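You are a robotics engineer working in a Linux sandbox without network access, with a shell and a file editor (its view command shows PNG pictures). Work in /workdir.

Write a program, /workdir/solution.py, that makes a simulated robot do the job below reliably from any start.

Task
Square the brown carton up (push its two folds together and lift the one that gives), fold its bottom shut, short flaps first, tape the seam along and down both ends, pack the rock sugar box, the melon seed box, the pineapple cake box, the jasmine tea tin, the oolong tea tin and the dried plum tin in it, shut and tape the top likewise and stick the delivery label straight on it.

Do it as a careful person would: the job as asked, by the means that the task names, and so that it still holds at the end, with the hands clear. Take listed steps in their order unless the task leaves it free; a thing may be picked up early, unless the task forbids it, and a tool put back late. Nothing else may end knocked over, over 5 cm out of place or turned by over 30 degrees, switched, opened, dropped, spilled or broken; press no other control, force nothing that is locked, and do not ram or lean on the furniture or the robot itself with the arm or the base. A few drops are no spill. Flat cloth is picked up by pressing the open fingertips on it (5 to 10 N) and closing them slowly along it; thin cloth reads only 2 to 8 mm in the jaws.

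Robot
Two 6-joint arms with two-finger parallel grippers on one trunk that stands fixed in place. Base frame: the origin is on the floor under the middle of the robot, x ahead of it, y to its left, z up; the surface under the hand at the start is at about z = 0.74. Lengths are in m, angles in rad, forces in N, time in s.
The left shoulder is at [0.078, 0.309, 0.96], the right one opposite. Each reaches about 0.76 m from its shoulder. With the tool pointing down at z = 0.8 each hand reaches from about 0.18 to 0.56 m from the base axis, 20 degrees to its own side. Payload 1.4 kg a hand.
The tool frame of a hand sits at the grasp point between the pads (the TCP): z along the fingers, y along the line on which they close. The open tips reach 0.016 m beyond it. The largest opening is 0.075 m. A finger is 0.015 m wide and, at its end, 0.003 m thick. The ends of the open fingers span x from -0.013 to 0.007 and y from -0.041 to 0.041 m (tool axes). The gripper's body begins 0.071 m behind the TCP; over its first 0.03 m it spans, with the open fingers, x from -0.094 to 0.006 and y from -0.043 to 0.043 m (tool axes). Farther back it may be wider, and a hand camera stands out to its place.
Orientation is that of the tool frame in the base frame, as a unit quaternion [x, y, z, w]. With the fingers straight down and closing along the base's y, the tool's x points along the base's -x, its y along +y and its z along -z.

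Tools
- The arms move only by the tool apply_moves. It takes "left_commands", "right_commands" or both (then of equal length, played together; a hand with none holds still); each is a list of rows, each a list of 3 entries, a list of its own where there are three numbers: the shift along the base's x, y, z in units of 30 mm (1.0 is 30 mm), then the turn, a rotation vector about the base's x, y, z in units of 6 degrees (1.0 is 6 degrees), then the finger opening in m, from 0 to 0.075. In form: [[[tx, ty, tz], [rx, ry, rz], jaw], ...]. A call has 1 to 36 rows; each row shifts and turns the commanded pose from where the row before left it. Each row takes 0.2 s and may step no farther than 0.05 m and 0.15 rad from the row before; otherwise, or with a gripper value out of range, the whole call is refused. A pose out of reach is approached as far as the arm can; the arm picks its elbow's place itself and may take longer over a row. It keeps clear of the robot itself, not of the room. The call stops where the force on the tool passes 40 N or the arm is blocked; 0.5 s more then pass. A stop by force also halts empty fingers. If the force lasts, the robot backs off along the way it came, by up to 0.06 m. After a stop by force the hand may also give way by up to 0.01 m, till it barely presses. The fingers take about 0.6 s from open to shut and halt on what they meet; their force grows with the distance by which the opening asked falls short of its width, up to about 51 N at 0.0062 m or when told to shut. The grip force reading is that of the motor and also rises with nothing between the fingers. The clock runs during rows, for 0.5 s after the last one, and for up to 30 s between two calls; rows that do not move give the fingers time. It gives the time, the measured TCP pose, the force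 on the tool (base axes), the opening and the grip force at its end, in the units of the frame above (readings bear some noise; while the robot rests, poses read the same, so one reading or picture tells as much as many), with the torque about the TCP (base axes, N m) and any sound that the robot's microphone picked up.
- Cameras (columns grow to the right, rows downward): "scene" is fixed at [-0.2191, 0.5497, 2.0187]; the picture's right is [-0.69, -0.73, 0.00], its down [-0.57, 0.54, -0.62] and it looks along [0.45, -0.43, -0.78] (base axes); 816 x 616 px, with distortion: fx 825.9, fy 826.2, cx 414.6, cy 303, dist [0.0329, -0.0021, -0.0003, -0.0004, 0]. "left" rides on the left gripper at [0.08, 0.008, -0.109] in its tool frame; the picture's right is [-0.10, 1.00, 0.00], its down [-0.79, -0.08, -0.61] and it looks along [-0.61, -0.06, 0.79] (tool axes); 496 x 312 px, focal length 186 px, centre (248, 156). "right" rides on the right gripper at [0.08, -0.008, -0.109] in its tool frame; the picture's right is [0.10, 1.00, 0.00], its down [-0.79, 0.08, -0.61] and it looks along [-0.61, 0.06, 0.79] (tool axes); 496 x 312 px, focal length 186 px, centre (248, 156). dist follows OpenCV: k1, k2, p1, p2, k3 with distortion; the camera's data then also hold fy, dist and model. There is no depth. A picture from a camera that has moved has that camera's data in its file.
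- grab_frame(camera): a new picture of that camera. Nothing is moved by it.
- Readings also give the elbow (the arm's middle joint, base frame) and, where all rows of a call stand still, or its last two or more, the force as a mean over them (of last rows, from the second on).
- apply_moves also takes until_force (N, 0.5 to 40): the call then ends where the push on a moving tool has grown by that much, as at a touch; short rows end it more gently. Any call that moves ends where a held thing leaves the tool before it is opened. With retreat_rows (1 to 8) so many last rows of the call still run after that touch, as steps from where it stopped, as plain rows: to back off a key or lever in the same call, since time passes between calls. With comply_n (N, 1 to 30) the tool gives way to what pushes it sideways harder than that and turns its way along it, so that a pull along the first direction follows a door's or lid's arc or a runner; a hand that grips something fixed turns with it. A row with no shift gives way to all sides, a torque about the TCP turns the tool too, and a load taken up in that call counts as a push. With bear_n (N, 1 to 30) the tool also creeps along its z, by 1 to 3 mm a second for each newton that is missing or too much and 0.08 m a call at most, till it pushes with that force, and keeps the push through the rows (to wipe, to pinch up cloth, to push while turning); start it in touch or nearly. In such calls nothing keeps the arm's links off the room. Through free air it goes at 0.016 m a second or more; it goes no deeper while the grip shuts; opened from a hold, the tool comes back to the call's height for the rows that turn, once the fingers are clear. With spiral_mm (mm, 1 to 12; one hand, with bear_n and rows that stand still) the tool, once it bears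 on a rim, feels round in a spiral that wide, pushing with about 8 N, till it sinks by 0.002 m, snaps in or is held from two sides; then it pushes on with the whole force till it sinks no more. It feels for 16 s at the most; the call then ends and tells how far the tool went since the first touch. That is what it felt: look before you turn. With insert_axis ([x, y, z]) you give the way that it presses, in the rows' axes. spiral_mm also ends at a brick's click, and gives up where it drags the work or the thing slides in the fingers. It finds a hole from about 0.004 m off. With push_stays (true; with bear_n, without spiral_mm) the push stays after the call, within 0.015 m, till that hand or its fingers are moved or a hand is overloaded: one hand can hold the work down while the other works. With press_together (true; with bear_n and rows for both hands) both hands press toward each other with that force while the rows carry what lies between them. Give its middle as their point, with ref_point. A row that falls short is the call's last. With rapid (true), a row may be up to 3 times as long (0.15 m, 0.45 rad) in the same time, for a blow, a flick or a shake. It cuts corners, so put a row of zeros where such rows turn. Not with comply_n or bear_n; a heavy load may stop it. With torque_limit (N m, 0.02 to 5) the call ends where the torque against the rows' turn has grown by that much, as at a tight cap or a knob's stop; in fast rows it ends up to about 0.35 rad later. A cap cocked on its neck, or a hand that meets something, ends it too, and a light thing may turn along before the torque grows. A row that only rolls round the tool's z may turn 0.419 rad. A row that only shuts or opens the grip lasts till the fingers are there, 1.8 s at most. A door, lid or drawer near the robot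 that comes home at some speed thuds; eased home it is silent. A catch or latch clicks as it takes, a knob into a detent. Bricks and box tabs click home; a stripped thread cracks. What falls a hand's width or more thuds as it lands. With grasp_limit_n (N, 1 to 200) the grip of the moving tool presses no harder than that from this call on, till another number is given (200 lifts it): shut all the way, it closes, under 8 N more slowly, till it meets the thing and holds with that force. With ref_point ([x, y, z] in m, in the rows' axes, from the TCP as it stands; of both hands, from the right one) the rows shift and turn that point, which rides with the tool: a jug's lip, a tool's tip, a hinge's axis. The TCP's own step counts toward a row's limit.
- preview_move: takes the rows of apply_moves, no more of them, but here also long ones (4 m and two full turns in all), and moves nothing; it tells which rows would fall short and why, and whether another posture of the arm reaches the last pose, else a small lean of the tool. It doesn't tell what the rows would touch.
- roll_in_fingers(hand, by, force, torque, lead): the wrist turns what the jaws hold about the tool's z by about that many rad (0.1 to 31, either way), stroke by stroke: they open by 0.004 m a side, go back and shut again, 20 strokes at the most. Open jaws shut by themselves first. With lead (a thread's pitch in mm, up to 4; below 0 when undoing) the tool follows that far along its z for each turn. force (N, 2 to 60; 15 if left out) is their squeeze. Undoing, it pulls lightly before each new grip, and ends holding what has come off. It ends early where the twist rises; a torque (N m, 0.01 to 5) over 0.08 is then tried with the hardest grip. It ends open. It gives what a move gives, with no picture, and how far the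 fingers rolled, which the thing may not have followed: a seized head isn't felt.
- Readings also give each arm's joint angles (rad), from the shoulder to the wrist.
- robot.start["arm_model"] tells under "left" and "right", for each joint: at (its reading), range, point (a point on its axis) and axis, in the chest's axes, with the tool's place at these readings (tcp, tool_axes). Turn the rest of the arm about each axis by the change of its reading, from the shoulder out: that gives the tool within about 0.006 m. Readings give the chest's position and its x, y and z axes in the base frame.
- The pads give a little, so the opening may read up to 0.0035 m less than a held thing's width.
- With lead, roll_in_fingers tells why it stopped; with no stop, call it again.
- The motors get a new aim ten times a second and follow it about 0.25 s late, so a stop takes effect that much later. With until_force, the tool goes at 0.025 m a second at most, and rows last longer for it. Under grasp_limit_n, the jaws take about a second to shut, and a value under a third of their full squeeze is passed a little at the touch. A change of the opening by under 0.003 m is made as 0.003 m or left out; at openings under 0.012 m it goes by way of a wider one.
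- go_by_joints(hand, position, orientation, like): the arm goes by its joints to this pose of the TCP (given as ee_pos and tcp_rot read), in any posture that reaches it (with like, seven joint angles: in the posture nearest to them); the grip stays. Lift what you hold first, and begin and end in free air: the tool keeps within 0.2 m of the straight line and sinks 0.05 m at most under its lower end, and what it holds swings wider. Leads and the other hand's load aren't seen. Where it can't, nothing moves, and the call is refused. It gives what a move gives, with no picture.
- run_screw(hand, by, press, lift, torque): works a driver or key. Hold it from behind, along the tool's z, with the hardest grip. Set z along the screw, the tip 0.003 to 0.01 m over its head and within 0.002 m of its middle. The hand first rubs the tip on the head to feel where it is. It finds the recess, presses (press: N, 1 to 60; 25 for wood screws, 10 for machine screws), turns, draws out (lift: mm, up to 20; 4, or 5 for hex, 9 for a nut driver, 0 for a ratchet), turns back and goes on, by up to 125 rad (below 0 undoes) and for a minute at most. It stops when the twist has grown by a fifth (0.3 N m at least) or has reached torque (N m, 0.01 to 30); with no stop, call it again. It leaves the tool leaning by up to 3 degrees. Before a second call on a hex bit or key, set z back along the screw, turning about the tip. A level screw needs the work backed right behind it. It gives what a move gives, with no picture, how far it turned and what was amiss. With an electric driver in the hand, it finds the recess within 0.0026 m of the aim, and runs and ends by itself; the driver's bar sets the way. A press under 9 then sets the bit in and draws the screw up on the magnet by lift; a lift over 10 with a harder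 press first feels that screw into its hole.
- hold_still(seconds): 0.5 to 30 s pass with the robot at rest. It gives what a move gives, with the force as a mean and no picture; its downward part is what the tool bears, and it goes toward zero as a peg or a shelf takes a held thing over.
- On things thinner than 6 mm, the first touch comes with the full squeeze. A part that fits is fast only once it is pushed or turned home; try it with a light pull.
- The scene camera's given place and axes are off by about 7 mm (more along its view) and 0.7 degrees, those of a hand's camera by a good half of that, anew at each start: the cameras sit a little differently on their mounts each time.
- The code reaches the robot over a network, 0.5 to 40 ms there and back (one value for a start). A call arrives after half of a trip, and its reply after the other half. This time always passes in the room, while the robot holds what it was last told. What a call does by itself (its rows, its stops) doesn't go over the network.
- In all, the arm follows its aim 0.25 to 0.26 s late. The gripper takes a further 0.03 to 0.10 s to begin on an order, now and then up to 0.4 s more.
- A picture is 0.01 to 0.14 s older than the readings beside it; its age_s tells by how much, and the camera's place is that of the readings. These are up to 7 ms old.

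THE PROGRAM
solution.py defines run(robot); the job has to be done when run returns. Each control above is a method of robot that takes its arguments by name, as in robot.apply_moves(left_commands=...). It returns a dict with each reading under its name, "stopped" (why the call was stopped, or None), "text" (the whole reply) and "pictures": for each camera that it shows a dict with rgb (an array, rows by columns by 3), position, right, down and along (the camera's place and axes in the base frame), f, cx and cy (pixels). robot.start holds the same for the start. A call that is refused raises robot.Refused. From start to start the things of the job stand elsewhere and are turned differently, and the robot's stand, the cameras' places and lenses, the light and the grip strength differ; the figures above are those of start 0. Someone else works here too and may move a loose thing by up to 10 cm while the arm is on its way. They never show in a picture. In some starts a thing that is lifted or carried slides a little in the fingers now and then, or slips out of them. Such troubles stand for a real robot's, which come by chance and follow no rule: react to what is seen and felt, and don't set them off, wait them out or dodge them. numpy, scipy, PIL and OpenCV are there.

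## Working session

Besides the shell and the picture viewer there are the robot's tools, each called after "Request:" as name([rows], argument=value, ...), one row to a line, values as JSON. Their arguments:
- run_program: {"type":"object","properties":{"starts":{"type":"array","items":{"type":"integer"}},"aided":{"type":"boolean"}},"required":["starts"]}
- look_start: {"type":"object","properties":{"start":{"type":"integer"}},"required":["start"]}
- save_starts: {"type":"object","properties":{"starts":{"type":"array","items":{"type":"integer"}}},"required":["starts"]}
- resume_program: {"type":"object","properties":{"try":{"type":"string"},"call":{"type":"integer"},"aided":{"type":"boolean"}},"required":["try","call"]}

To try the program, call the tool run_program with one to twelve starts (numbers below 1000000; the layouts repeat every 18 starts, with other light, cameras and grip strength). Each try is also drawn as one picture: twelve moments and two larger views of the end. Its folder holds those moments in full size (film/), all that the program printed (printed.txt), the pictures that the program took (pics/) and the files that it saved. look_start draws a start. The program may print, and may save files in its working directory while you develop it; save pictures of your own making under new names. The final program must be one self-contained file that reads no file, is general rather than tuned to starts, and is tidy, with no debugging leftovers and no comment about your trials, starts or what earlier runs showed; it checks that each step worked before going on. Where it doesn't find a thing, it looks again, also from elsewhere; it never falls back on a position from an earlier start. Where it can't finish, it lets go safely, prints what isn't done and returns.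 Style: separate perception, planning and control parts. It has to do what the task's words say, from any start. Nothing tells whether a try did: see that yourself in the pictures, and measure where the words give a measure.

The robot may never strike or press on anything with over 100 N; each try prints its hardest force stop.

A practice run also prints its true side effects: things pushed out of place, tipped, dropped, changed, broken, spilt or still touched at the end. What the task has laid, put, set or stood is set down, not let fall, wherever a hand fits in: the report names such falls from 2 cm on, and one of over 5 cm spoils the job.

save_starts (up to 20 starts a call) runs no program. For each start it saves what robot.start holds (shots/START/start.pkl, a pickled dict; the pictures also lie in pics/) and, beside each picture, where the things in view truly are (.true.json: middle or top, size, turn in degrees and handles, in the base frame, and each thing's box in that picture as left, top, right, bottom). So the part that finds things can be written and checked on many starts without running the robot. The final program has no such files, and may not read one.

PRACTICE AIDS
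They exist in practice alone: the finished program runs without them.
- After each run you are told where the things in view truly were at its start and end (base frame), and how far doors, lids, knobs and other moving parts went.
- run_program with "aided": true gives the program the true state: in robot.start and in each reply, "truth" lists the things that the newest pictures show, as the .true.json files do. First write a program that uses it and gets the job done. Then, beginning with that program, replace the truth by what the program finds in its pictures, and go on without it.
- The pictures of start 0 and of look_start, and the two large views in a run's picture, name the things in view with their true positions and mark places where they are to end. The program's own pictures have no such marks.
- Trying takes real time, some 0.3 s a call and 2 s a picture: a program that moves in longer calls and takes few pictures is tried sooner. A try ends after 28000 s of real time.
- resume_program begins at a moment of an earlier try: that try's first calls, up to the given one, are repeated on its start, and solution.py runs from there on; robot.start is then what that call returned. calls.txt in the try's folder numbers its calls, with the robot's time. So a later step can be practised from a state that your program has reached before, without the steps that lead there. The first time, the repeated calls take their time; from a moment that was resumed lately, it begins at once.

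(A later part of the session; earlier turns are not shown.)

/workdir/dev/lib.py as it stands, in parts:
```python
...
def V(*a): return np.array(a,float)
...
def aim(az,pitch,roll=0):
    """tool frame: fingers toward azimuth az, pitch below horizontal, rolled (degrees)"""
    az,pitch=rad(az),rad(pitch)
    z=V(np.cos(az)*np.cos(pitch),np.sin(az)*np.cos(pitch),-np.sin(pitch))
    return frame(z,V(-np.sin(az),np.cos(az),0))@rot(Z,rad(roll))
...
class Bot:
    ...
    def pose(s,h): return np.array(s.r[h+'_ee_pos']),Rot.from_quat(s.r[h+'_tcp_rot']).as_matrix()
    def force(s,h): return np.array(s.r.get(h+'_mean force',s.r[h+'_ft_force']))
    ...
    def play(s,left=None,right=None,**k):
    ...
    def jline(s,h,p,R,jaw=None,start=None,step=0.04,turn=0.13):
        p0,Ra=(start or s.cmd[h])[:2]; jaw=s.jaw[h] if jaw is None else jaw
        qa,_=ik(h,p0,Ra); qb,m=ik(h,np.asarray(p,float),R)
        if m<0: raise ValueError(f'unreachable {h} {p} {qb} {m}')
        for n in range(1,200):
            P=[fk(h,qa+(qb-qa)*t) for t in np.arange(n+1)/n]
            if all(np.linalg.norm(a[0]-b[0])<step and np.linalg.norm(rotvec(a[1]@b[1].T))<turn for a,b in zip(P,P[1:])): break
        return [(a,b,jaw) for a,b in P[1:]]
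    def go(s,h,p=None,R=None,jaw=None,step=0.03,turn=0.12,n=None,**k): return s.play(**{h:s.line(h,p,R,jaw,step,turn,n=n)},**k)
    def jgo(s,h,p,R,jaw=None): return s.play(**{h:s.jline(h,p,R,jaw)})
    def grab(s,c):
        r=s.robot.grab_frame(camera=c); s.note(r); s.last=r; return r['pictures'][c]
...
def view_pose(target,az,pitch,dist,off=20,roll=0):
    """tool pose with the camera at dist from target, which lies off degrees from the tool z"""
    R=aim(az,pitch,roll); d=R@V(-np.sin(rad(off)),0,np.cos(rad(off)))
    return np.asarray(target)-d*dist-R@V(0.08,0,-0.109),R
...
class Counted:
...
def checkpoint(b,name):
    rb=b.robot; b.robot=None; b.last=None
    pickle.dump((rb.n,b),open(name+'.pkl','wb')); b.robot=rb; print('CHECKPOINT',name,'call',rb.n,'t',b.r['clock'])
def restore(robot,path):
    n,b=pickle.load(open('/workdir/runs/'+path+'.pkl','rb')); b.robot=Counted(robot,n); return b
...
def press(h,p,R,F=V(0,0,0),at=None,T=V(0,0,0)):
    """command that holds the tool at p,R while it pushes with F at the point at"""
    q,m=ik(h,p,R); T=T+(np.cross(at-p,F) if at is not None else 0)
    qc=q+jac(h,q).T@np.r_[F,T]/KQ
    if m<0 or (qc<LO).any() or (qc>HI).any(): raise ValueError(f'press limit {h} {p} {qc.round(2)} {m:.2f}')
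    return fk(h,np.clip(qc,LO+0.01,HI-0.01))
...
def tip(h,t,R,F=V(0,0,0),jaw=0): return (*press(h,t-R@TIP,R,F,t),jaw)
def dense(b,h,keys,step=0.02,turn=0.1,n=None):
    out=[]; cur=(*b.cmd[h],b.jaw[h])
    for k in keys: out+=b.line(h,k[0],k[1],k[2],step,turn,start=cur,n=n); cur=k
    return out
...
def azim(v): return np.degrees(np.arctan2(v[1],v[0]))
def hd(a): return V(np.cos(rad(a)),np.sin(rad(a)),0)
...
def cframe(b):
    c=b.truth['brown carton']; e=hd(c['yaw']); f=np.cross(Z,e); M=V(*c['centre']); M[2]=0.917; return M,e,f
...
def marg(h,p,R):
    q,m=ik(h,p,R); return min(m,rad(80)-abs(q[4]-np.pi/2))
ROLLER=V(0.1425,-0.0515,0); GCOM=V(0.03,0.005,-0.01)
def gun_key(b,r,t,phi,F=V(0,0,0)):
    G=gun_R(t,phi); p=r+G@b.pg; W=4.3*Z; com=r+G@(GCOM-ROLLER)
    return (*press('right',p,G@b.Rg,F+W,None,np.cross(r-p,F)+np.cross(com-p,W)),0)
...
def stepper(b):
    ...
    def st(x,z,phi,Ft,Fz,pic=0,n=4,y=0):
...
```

Request:
resume_program(try="039_start0", call=293, aided=true)

```text
start 0: the program ran to its end; ended at 495 s after 21 calls; force stops 0; side effects: tea carton back bottom is still touched; tp gun is still touched; picture: runs/040_start0/film.png
truly, at the start (base frame, m): brown carton middle [0.411, -0.158, 0.742], turned -86.0 degrees; rock sugar box middle [0.603, 0.145, 0.758], turned 8.0 degrees; brown carton inside top [0.366, -0.162, 0.818], turned -86.0 degrees; melon seed box middle [0.45, 0.15, 0.759], turned 157.0 degrees; pineapple cake box middle [0.66, -0.007, 0.755], turned -118.0 degrees; jasmine tea tin middle [0.34, 0.171, 0.76], turned -101.0 degrees; oolong tea tin middle [0.47, 0.046, 0.76], turned 104.0 degrees; dried plum tin middle [0.544, 0.015, 0.757], turned -81.0 degrees; delivery label middle [0.629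, -0.14, 0.815], turned -90.0 degrees; brown carton front bottom flap middle [0.322, -0.165, 0.742], turned to 0.0 degrees (shut 90.0, open 0.0); brown carton left bottom flap middle [0.324, -0.13, 0.748], turned to 0.0 degrees (shut 90.0, open 0.0); brown carton back bottom flap middle [0.333, -0.314, 0.751], turned to 0.0 degrees (shut 90.0, open 0.0); brown carton left wall middle [0.408, -0.123, 0.748], turned to 2.0 degrees (shut 90.0, open 0.0); brown carton back wall middle [0.422, -0.308, 0.751], turned to 178.0 degrees (shut 90.0, open 0.0); brown carton front top flap middle [0.5, -0.152, 0.742], turned to 0.0 degrees (shut 90.0, open 0.0); brown carton left top flap middle [0.493, -0.117, 0.748], turned to 0.0 degrees (shut 90.0, open 0.0)
truly, at the end (base frame, m): brown carton middle [0.386, -0.229, 0.866], turned -41.0 degrees; rock sugar box middle [0.603, 0.145, 0.758], turned 8.0 degrees; brown carton inside top [0.437, -0.172, 0.911], turned -41.0 degrees; melon seed box middle [0.449, 0.151, 0.759], turned 155.0 degrees; pineapple cake box middle [0.66, -0.007, 0.755], turned -118.0 degrees; jasmine tea tin middle [0.34, 0.171, 0.76], turned -101.0 degrees; oolong tea tin middle [0.482, 0.103, 0.76], turned 111.0 degrees; dried plum tin middle [0.58, 0.035, 0.757], turned -88.0 degrees; delivery label middle [0.629, -0.14, 0.815], turned -90.0 degrees; brown carton back bottom flap middle [0.464, -0.144, 0.917], turned to 90.2 degrees (shut 90.0, open 0.0); red tape gun middle [0.301, -0.05, 1.097], turned -50.0 degrees; brown carton back wall middle [0.489, -0.115, 0.866], turned to 90.7 degrees (shut 90.0, open 0.0); brown carton left bottom flap middle [0.382, -0.124, 0.911], turned to 93.8 degrees (shut 90.0, open 0.0); brown carton left wall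 middle [0.354, -0.098, 0.866], turned to 89.3 degrees (shut 90.0, open 0.0); brown carton front bottom flap middle [0.411, -0.2, 0.917], turned to 90.2 degrees (shut 90.0, open 0.0); brown carton back top flap middle [0.489, -0.115, 0.778], turned to 0.8 degrees (shut 90.0, open 0.0)
truly, parts that move: brown carton front bottom flap turns from 90 (shut) to 0 (open) degrees: 0 at the start, 0 to 90.4 on the way, 90.2 at the end; brown carton left bottom flap turns from 90 (shut) to 0 (open) degrees: 0 at the start, 0 to 93.9 on the way, 93.8 at the end; brown carton back bottom flap turns from 90 (shut) to 0 (open) degrees: 0 at the start, 0 to 90.4 on the way, 90.2 at the end; brown carton left wall turns from 90 (shut) to 0 (open) degrees: 2 at the start, 2 to 89.3 on the way, 89.3 at the end; brown carton back wall turns from 90 (shut) to 0 (open) degrees: 178 at the start, 90.7 to 178 on the way, 90.7 at the end; brown carton front top flap turns from 90 (shut) to 0 (open) degrees: 0 at the start, 0 to 0 on the way, 0 at the end; brown carton left top flap turns from 90 (shut) to 0 (open) degrees: 0 at the start, 0 to 0.2 on the way, 0.2 at the end; brown carton right bottom flap turns from 90 (shut) to 0 (open) degrees: 90 at the start, 89.9 to 90 on the way, 89.9 at the end
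108 16 50: r 111 -9 14 a -0 -1 0 F -0.3 -1.6 1.1  -44.0 90 FBF=90 BBF=90 
135 16 45: r 134 -7 14 a -1 -0 0 F -0.2 1.2 -0.7  -44.0 90 FBF=90 BBF=90 
135 -8 45: r 135 -9 -6 a -1 -0 0 F -0.6 -1.0 1.0  -44.0 90 FBF=90 BBF=90 
123 -8 45: r 113 -2 -5 a -0 2 -2 F 1.6 0.3 0.3  -42.0 90 FBF=90 BBF=90 heard: rip
123 -30 45: r 113 -4 -25 a -0 2 -1 F 3.0 -0.7 1.0  -42.0 90 FBF=90 BBF=90 
123 -52 45: r 112 -4 -48 a -0 2 -2 F 3.6 0.9 1.4  -42.0 90 FBF=90 BBF=90  true-read c 0.004 0.009 -0.006 h 0.004 0.005 -0.006
CHECKPOINT a call 303 t 485.2
123 -52 55: r 115 -7 -51 a -0 2 -1 F 3.4 -1.5 -0.1  -42.0 90 FBF=90 BBF=90 heard: snap
123 -52 65: r 118 -13 -45 a -2 2 0 F 4.5 0.9 0.4  -42.0 90 FBF=90 BBF=90 
123 -52 72: r 119 -18 -41 a -3 1 1 F 4.7 -1.4 0.9  -41.0 90 FBF=90 BBF=90 
123 -52 80: r 122 -23 -37 a -4 2 1 F 3.5 0.2 1.1  -41.0 90 FBF=90 BBF=90  true-read c 0.006 0.008 -0.006 h 0.005 0.003 -0.005
150 -52 70: r 150 -8 -47 a -1 -0 0 F -0.1 -0.5 0.7  -41.0 90 FBF=90 BBF=90 
170 30 70: r 167 -8 31 a -1 1 0 F -1.1 0.2 -0.1  -41.0 90 FBF=90 BBF=90  true-read c 0.002 0.010 -0.006 h 0.002 0.005 -0.006
CHECKPOINT b call 314 t 495.1
```

```bash
cd /workdir; python3 dev/mont.py $(ls runs/040_start0/pics/*scene.png) $(ls runs/040_start0/pics/*left.png) -c 3 -k 230,120,726,432 -g 1.5
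```

```text
(no output)
```

View /workdir/v/a.png

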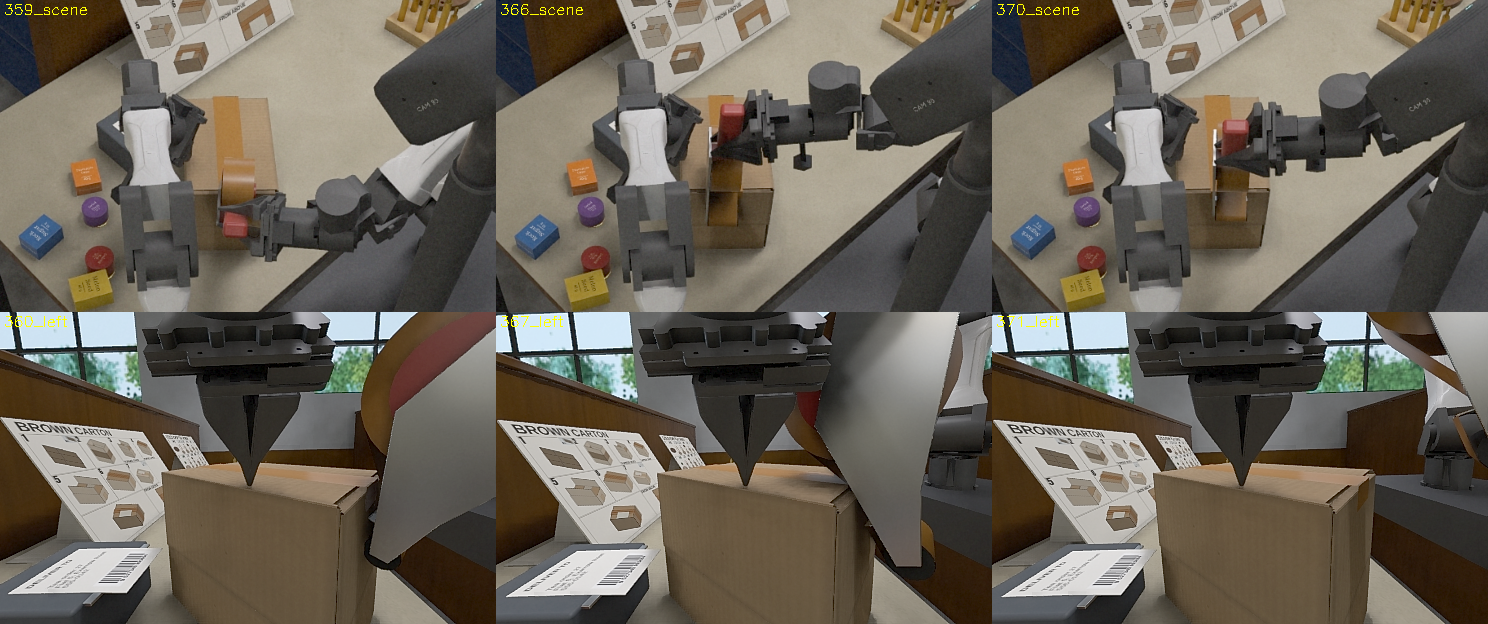

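```bash
cd /workdir; cat > solution.py <<'E'
import sys; sys.path.insert(0,'/workdir/dev')
from lib import *
def run(robot):
    b=restore(robot,'040_start0/b'); C=b.C; t=b.t; e=-t; f=np.cross(Z,e); h='right'
    b.go('left',*b.pose('left'),n=4); b.go('left',b.cmd['left'][0]+0.07*Z+0.04*f)
    b.play(right=b.jline(h,*gun_key(b,C-0.2*f-0.1*t+0.05*Z,t,70)))
    u=hd(16); G=np.column_stack([u,np.cross(Z,u),Z]); c=V(0.43,-0.593,0.769); p=c+G@(b.pg+ROLLER); R=G@b.Rg
    b.play(right=b.jline(h,*press(h,p+0.06*Z,R,4.3*Z,p+0.07*u),0)); b.play(right=dense(b,h,[(*press(h,p+z*Z,R,F*Z,p+0.07*u),0) for z,F in ((0.003,4.3),(0,0))],n=5)); b.go(h,jaw=0.05,n=3); b.go(h,p+0.08*Z)
    b.play(right=b.jline(h,V(0.3,-0.42,1.0),aim(0,70),0.075))
    M,e,f=cframe(b); C=M+0.076*f
    b.jgo('left',*view_pose(C-0.112*e-0.03*Z,azim(e),15,0.16,off=30),0.075); b.grab('left')
    b.jgo('left',V(0.3,0.25,1.0),aim(-20,60))
    for az in range(80,20,-5):
        P=view_pose(C+0.112*e-0.03*Z,az,25,0.17,off=30)
        if marg(h,*P)>0.05: break
    b.jgo(h,*P); b.grab(h); b.play(right=b.jline(h,V(0.3,-0.42,1.0),aim(0,70),0.075)); b.grab('scene')
    b.go('right',n=1); checkpoint(b,'a')
E
```

```text
(no output)
```

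Request:
resume_program(try="040_start0", call=314, aided=true)

```text
start 0: the program ran to its end; ended at 532 s after 16 calls; force stops 0; side effects: none; picture: runs/041_start0/film.png
truly, at the start (base frame, m): brown carton middle [0.411, -0.158, 0.742], turned -86.0 degrees; rock sugar box middle [0.603, 0.145, 0.758], turned 8.0 degrees; brown carton inside top [0.366, -0.162, 0.818], turned -86.0 degrees; melon seed box middle [0.45, 0.15, 0.759], turned 157.0 degrees; pineapple cake box middle [0.66, -0.007, 0.755], turned -118.0 degrees; jasmine tea tin middle [0.34, 0.171, 0.76], turned -101.0 degrees; oolong tea tin middle [0.47, 0.046, 0.76], turned 104.0 degrees; dried plum tin middle [0.544, 0.015, 0.757], turned -81.0 degrees; delivery label middle [0.629, -0.14, 0.815], turned -90.0 degrees; brown carton front bottom flap middle [0.322, -0.165, 0.742], turned to 0.0 degrees (shut 90.0, open 0.0); brown carton left bottom flap middle [0.324, -0.13, 0.748], turned to 0.0 degrees (shut 90.0, open 0.0); brown carton back bottom flap middle [0.333, -0.314, 0.751], turned to 0.0 degrees (shut 90.0, open 0.0); brown carton left wall middle [0.408, -0.123, 0.748], turned to 2.0 degrees (shut 90.0, open 0.0); brown carton back wall middle [0.422, -0.308, 0.751], turned to 178.0 degrees (shut 90.0, open 0.0); brown carton front top flap middle [0.5, -0.152, 0.742], turned to 0.0 degrees (shut 90.0, open 0.0); brown carton left top flap middle [0.493, -0.117, 0.748], turned to 0.0 degrees (shut 90.0, open 0.0)
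truly, at the end (base frame, m): brown carton middle [0.401, -0.215, 0.866], turned -27.0 degrees; rock sugar box middle [0.603, 0.145, 0.758], turned 8.0 degrees; brown carton inside top [0.436, -0.147, 0.911], turned -27.0 degrees; pineapple cake box middle [0.66, -0.007, 0.755], turned -118.0 degrees; jasmine tea tin middle [0.34, 0.171, 0.76], turned -101.0 degrees; dried plum tin middle [0.58, 0.035, 0.757], turned -88.0 degrees; delivery label middle [0.629, -0.14, 0.815], turned -90.0 degrees; brown carton front bottom flap middle [0.419, -0.181, 0.917], turned to 90.2 degrees (shut 90.0, open 0.0); brown carton front top flap middle [0.401, -0.216, 0.778], turned to -1.4 degrees (shut 90.0, open 0.0); brown carton right bottom flap middle [0.503, -0.181, 0.913], turned to 90.0 degrees (shut 90.0, open 0.0); brown carton left bottom flap middle [0.372, -0.114, 0.911], turned to 93.7 degrees (shut 90.0, open 0.0); red tape gun middle [0.432, -0.592, 0.769], turned 15.0 degrees; brown carton left wall middle [0.338, -0.096, 0.866], turned to 89.3 degrees (shut 90.0, open 0.0); brown carton back bottom flap middle [0.456, -0.114, 0.917], turned to 90.3 degrees (shut 90.0, open 0.0); brown carton left top flap middle [0.338, -0.096, 0.782], turned to 0.2 degrees (shut 90.0, open 0.0); brown carton back wall middle [0.473, -0.08, 0.866], turned to 90.7 degrees (shut 90.0, open 0.0)
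truly, parts that move: brown carton front bottom flap turns from 90 (shut) to 0 (open) degrees: 0 at the start, 0 to 90.3 on the way, 90.2 at the end; brown carton left bottom flap turns from 90 (shut) to 0 (open) degrees: 0 at the start, 0 to 93.8 on the way, 93.7 at the end; brown carton back bottom flap turns from 90 (shut) to 0 (open) degrees: 0 at the start, 0 to 90.3 on the way, 90.3 at the end; brown carton left wall turns from 90 (shut) to 0 (open) degrees: 2 at the start, 2 to 89.3 on the way, 89.3 at the end; brown carton back wall turns from 90 (shut) to 0 (open) degrees: 178 at the start, 90.7 to 178 on the way, 90.7 at the end; brown carton front top flap turns from 90 (shut) to 0 (open) degrees: 0 at the start, -1.6 to 1.7 on the way, -1.4 at the end; brown carton left top flap turns from 90 (shut) to 0 (open) degrees: 0 at the start, 0 to 0.2 on the way, 0.2 at the end; brown carton back top flap turns from 90 (shut) to 0 (open) degrees: 0.4 at the start, -0.6 to 0.9 on the way, -0.6 at the end
CHECKPOINT a call 330 t 531.7
```

```bash
cd /workdir; python3 dev/mont.py $(ls runs/041_start0/pics/*.png) -c 2 -k 230,120,726,432 -g 1.5 -s 1.4
```

```text
(no output)
```

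View /workdir/v/a.png

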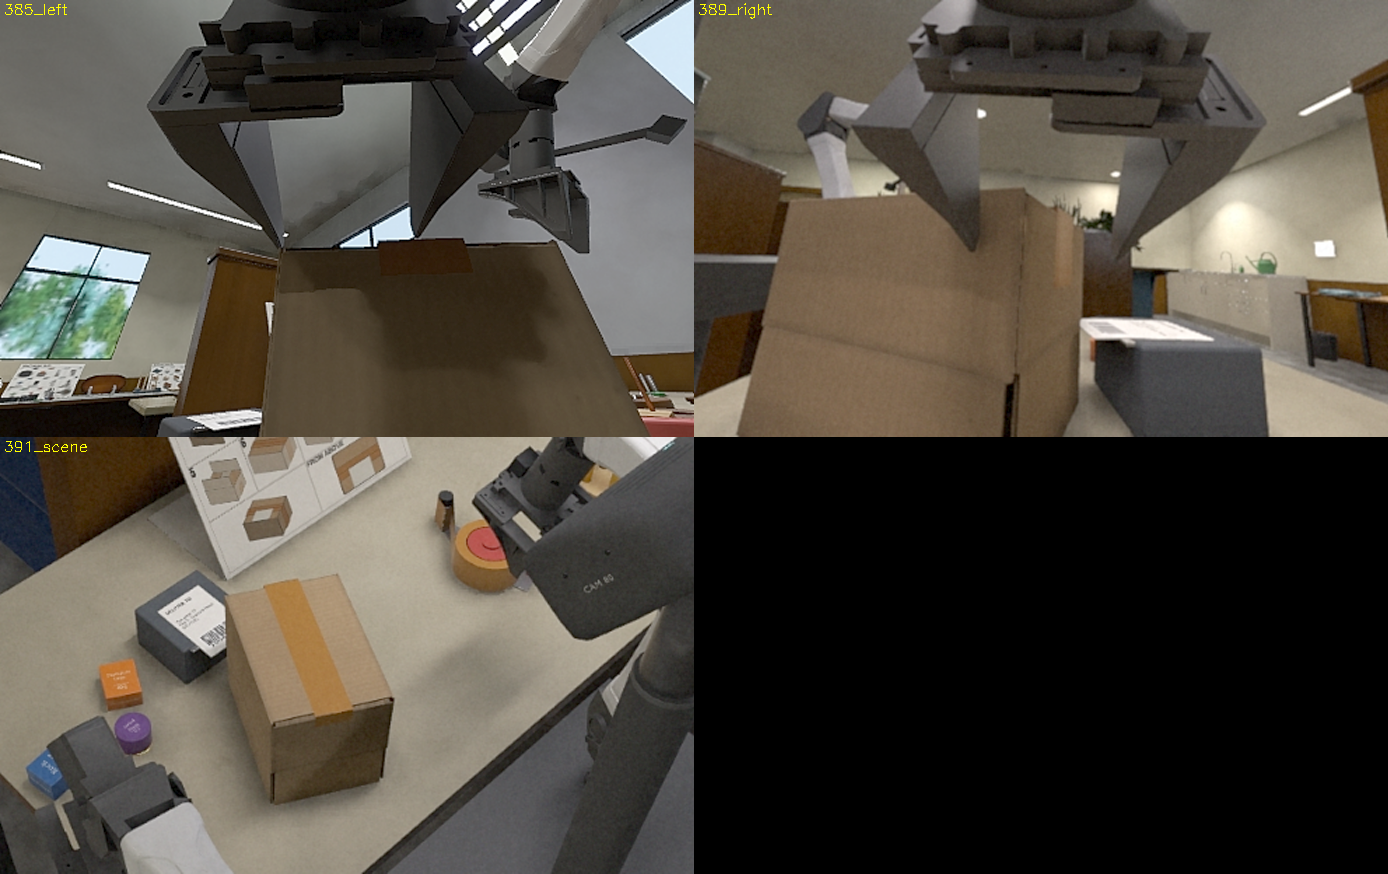

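```bash
cd /workdir
cat > solution.py <<'E'
import sys; sys.path.insert(0,'/workdir/dev')
from lib import *
def run(robot):
    b=restore(robot,'039_start0/b'); C=b.C; t=b.t; st=stepper(b); e=-t; f=np.cross(Z,e)
    R=aim(azim(e)-45,45); S=C+0.066*f+0.02*t
    b.play(left=dense(b,'left',[tip('left',S,R),tip('left',S+0.02*Z,R)],n=3))
    st(0.108,0.016,45,0,1,y=-0.005); st(0.135,0.016,35,0,0,y=-0.005); st(0.135,-0.008,30,0,0,y=-0.005)
    R=aim(azim(e)-25,55); S=C+0.035*f+0.025*t
    b.play(left=dense(b,'left',[tip('left',S+0.02*Z,R),tip('left',S,R,-13*Z)],n=6)); print(b.force('left'))
    b.go('right',n=1); checkpoint(b,'a')
    for z,F in ((-0.008,2),(-0.008,4.5),(-0.03,4.5),(-0.055,4.5),(-0.08,4.5)): st(0.12,z,30,-F,0,z==-0.08,y=-0.005)
    for phi in (38,44,50,56,62): st(0.12,-0.08,phi,-4,0,y=-0.005)
    st(0.15,-0.08,55,0,0); st(0.17,0.03,70,0,0,n=8); st(0.1,0.08,70,0,0,1,n=8,y=0.1)
    b.go('right',n=1); checkpoint(b,'b')
E
```

```text
(no output)
```

Request:
resume_program(try="039_start0", call=293, aided=true)

```text
start 0: the program ran to its end; ended at 504 s after 24 calls; force stops 0; side effects: tea carton back bottom is still touched; tp gun is still touched; picture: runs/042_start0/film.png
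truly, at the start (base frame, m): brown carton middle [0.411, -0.158, 0.742], turned -86.0 degrees; rock sugar box middle [0.603, 0.145, 0.758], turned 8.0 degrees; brown carton inside top [0.366, -0.162, 0.818], turned -86.0 degrees; melon seed box middle [0.45, 0.15, 0.759], turned 157.0 degrees; pineapple cake box middle [0.66, -0.007, 0.755], turned -118.0 degrees; jasmine tea tin middle [0.34, 0.171, 0.76], turned -101.0 degrees; oolong tea tin middle [0.47, 0.046, 0.76], turned 104.0 degrees; dried plum tin middle [0.544, 0.015, 0.757], turned -81.0 degrees; delivery label middle [0.629, -0.14, 0.815], turned -90.0 degrees; brown carton front bottom flap middle [0.322, -0.165, 0.742], turned to 0.0 degrees (shut 90.0, open 0.0); brown carton left bottom flap middle [0.324, -0.13, 0.748], turned to 0.0 degrees (shut 90.0, open 0.0); brown carton back bottom flap middle [0.333, -0.314, 0.751], turned to 0.0 degrees (shut 90.0, open 0.0); brown carton left wall middle [0.408, -0.123, 0.748], turned to 2.0 degrees (shut 90.0, open 0.0); brown carton back wall middle [0.422, -0.308, 0.751], turned to 178.0 degrees (shut 90.0, open 0.0); brown carton front top flap middle [0.5, -0.152, 0.742], turned to 0.0 degrees (shut 90.0, open 0.0); brown carton left top flap middle [0.493, -0.117, 0.748], turned to 0.0 degrees (shut 90.0, open 0.0)
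truly, at the end (base frame, m): brown carton middle [0.387, -0.23, 0.866], turned -43.0 degrees; rock sugar box middle [0.603, 0.145, 0.758], turned 8.0 degrees; brown carton inside top [0.439, -0.173, 0.911], turned -43.0 degrees; melon seed box middle [0.449, 0.151, 0.759], turned 155.0 degrees; pineapple cake box middle [0.66, -0.007, 0.755], turned -118.0 degrees; jasmine tea tin middle [0.34, 0.171, 0.76], turned -101.0 degrees; oolong tea tin middle [0.482, 0.103, 0.76], turned 111.0 degrees; dried plum tin middle [0.58, 0.035, 0.757], turned -88.0 degrees; delivery label middle [0.629, -0.14, 0.815], turned -90.0 degrees; brown carton back bottom flap middle [0.466, -0.146, 0.917], turned to 90.3 degrees (shut 90.0, open 0.0); brown carton left bottom flap middle [0.385, -0.124, 0.911], turned to 93.8 degrees (shut 90.0, open 0.0); red tape gun middle [0.278, -0.171, 1.145], turned -54.0 degrees; brown carton back wall middle [0.492, -0.118, 0.866], turned to 90.8 degrees (shut 90.0, open 0.0); brown carton front bottom flap middle [0.413, -0.202, 0.917], turned to 90.2 degrees (shut 90.0, open 0.0); brown carton left wall middle [0.357, -0.098, 0.866], turned to 89.2 degrees (shut 90.0, open 0.0); brown carton right bottom flap middle [0.494, -0.224, 0.913], turned to 90.1 degrees (shut 90.0, open 0.0)
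truly, parts that move: brown carton front bottom flap turns from 90 (shut) to 0 (open) degrees: 0 at the start, 0 to 90.3 on the way, 90.2 at the end; brown carton left bottom flap turns from 90 (shut) to 0 (open) degrees: 0 at the start, 0 to 93.8 on the way, 93.8 at the end; brown carton back bottom flap turns from 90 (shut) to 0 (open) degrees: 0 at the start, 0 to 90.4 on the way, 90.3 at the end; brown carton left wall turns from 90 (shut) to 0 (open) degrees: 2 at the start, 2 to 89.3 on the way, 89.2 at the end; brown carton back wall turns from 90 (shut) to 0 (open) degrees: 178 at the start, 90.7 to 178 on the way, 90.8 at the end; brown carton front top flap turns from 90 (shut) to 0 (open) degrees: 0 at the start, 0 to 0 on the way, 0 at the end; brown carton left top flap turns from 90 (shut) to 0 (open) degrees: 0 at the start, 0 to 0 on the way, 0 at the end; brown carton back top flap turns from 90 (shut) to 0 (open) degrees: 0.4 at the start, 0.2 to 2.2 on the way, 2 at the end
108 16 45: r 109 -7 14 a -0 -0 0 F 0.0 0.3 0.9  -44.0 90 FBF=90 BBF=90 
135 16 35: r 135 -9 16 a -1 -0 0 F 0.1 -0.5 0.1  -44.0 90 FBF=90 BBF=90 
135 -8 30: r 136 -8 -6 a -0 -0 0 F -0.0 -0.1 1.0  -44.0 90 FBF=90 BBF=90 
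[-0.9  2.2 17.6]
CHECKPOINT a call 299 t 484.7
120 -8 30: r 121 -9 -8 a -0 0 0 F 3.6 0.3 0.8  -44.0 90 FBF=90 BBF=90 
120 -8 30: r 119 -8 -7 a -0 0 0 F 5.4 -0.3 0.0  -44.0 90 FBF=90 BBF=90 heard: rip
120 -30 30: r 119 -9 -26 a -1 0 0 F 3.0 0.4 0.9  -44.0 90 FBF=90 BBF=90 heard: rip
120 -55 30: r 120 -8 -49 a -1 0 0 F 3.0 -0.4 1.4  -44.0 90 FBF=90 BBF=90 heard: rip
120 -80 30: r 120 -8 -77 a -1 0 0 F 3.3 0.9 1.3  -44.0 90 FBF=90 BBF=90  true-read c 0.005 0.009 -0.006 h 0.004 0.004 -0.007
120 -80 38: r 119 -9 -78 a -1 1 0 F 3.6 0.9 -0.5  -44.0 90 FBF=90 BBF=90 
120 -80 44: r 119 -11 -76 a -1 0 -0 F 4.2 0.1 -0.3  -44.0 90 FBF=90 BBF=90 
120 -80 50: r 116 -16 -69 a -2 2 1 F 5.3 -0.3 1.2  -43.0 90 FBF=90 BBF=90 
120 -80 56: r 117 -19 -66 a -2 2 1 F 4.9 0.1 0.7  -43.0 90 FBF=90 BBF=90 
120 -80 62: r 121 -24 -63 a -4 1 1 F 7.0 2.0 2.5  -43.0 90 FBF=90 BBF=90 
150 -80 55: r 150 -3 -80 a -1 -1 0 F -0.2 0.2 -0.6  -43.0 90 FBF=90 BBF=90 
170 30 70: r 168 -6 30 a -1 0 -0 F 1.3 0.4 -0.1  -43.0 90 FBF=90 BBF=90 heard: snap
100 80 70: r 99 92 81 a -1 0 0 F -0.0 -0.3 -0.6  -43.0 90 FBF=90 BBF=90  true-read c 0.004 0.012 -0.006 h 0.003 0.004 -0.006
CHECKPOINT b call 317 t 504.2
```

```bash
cd /workdir; python3 dev/mont.py $(ls runs/042_start0/pics/*scene.png) $(ls runs/042_start0/pics/*left.png) -c 2 -k 230,120,726,432 -g 1.5 -s 1.2
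```

```text
(no output)
```

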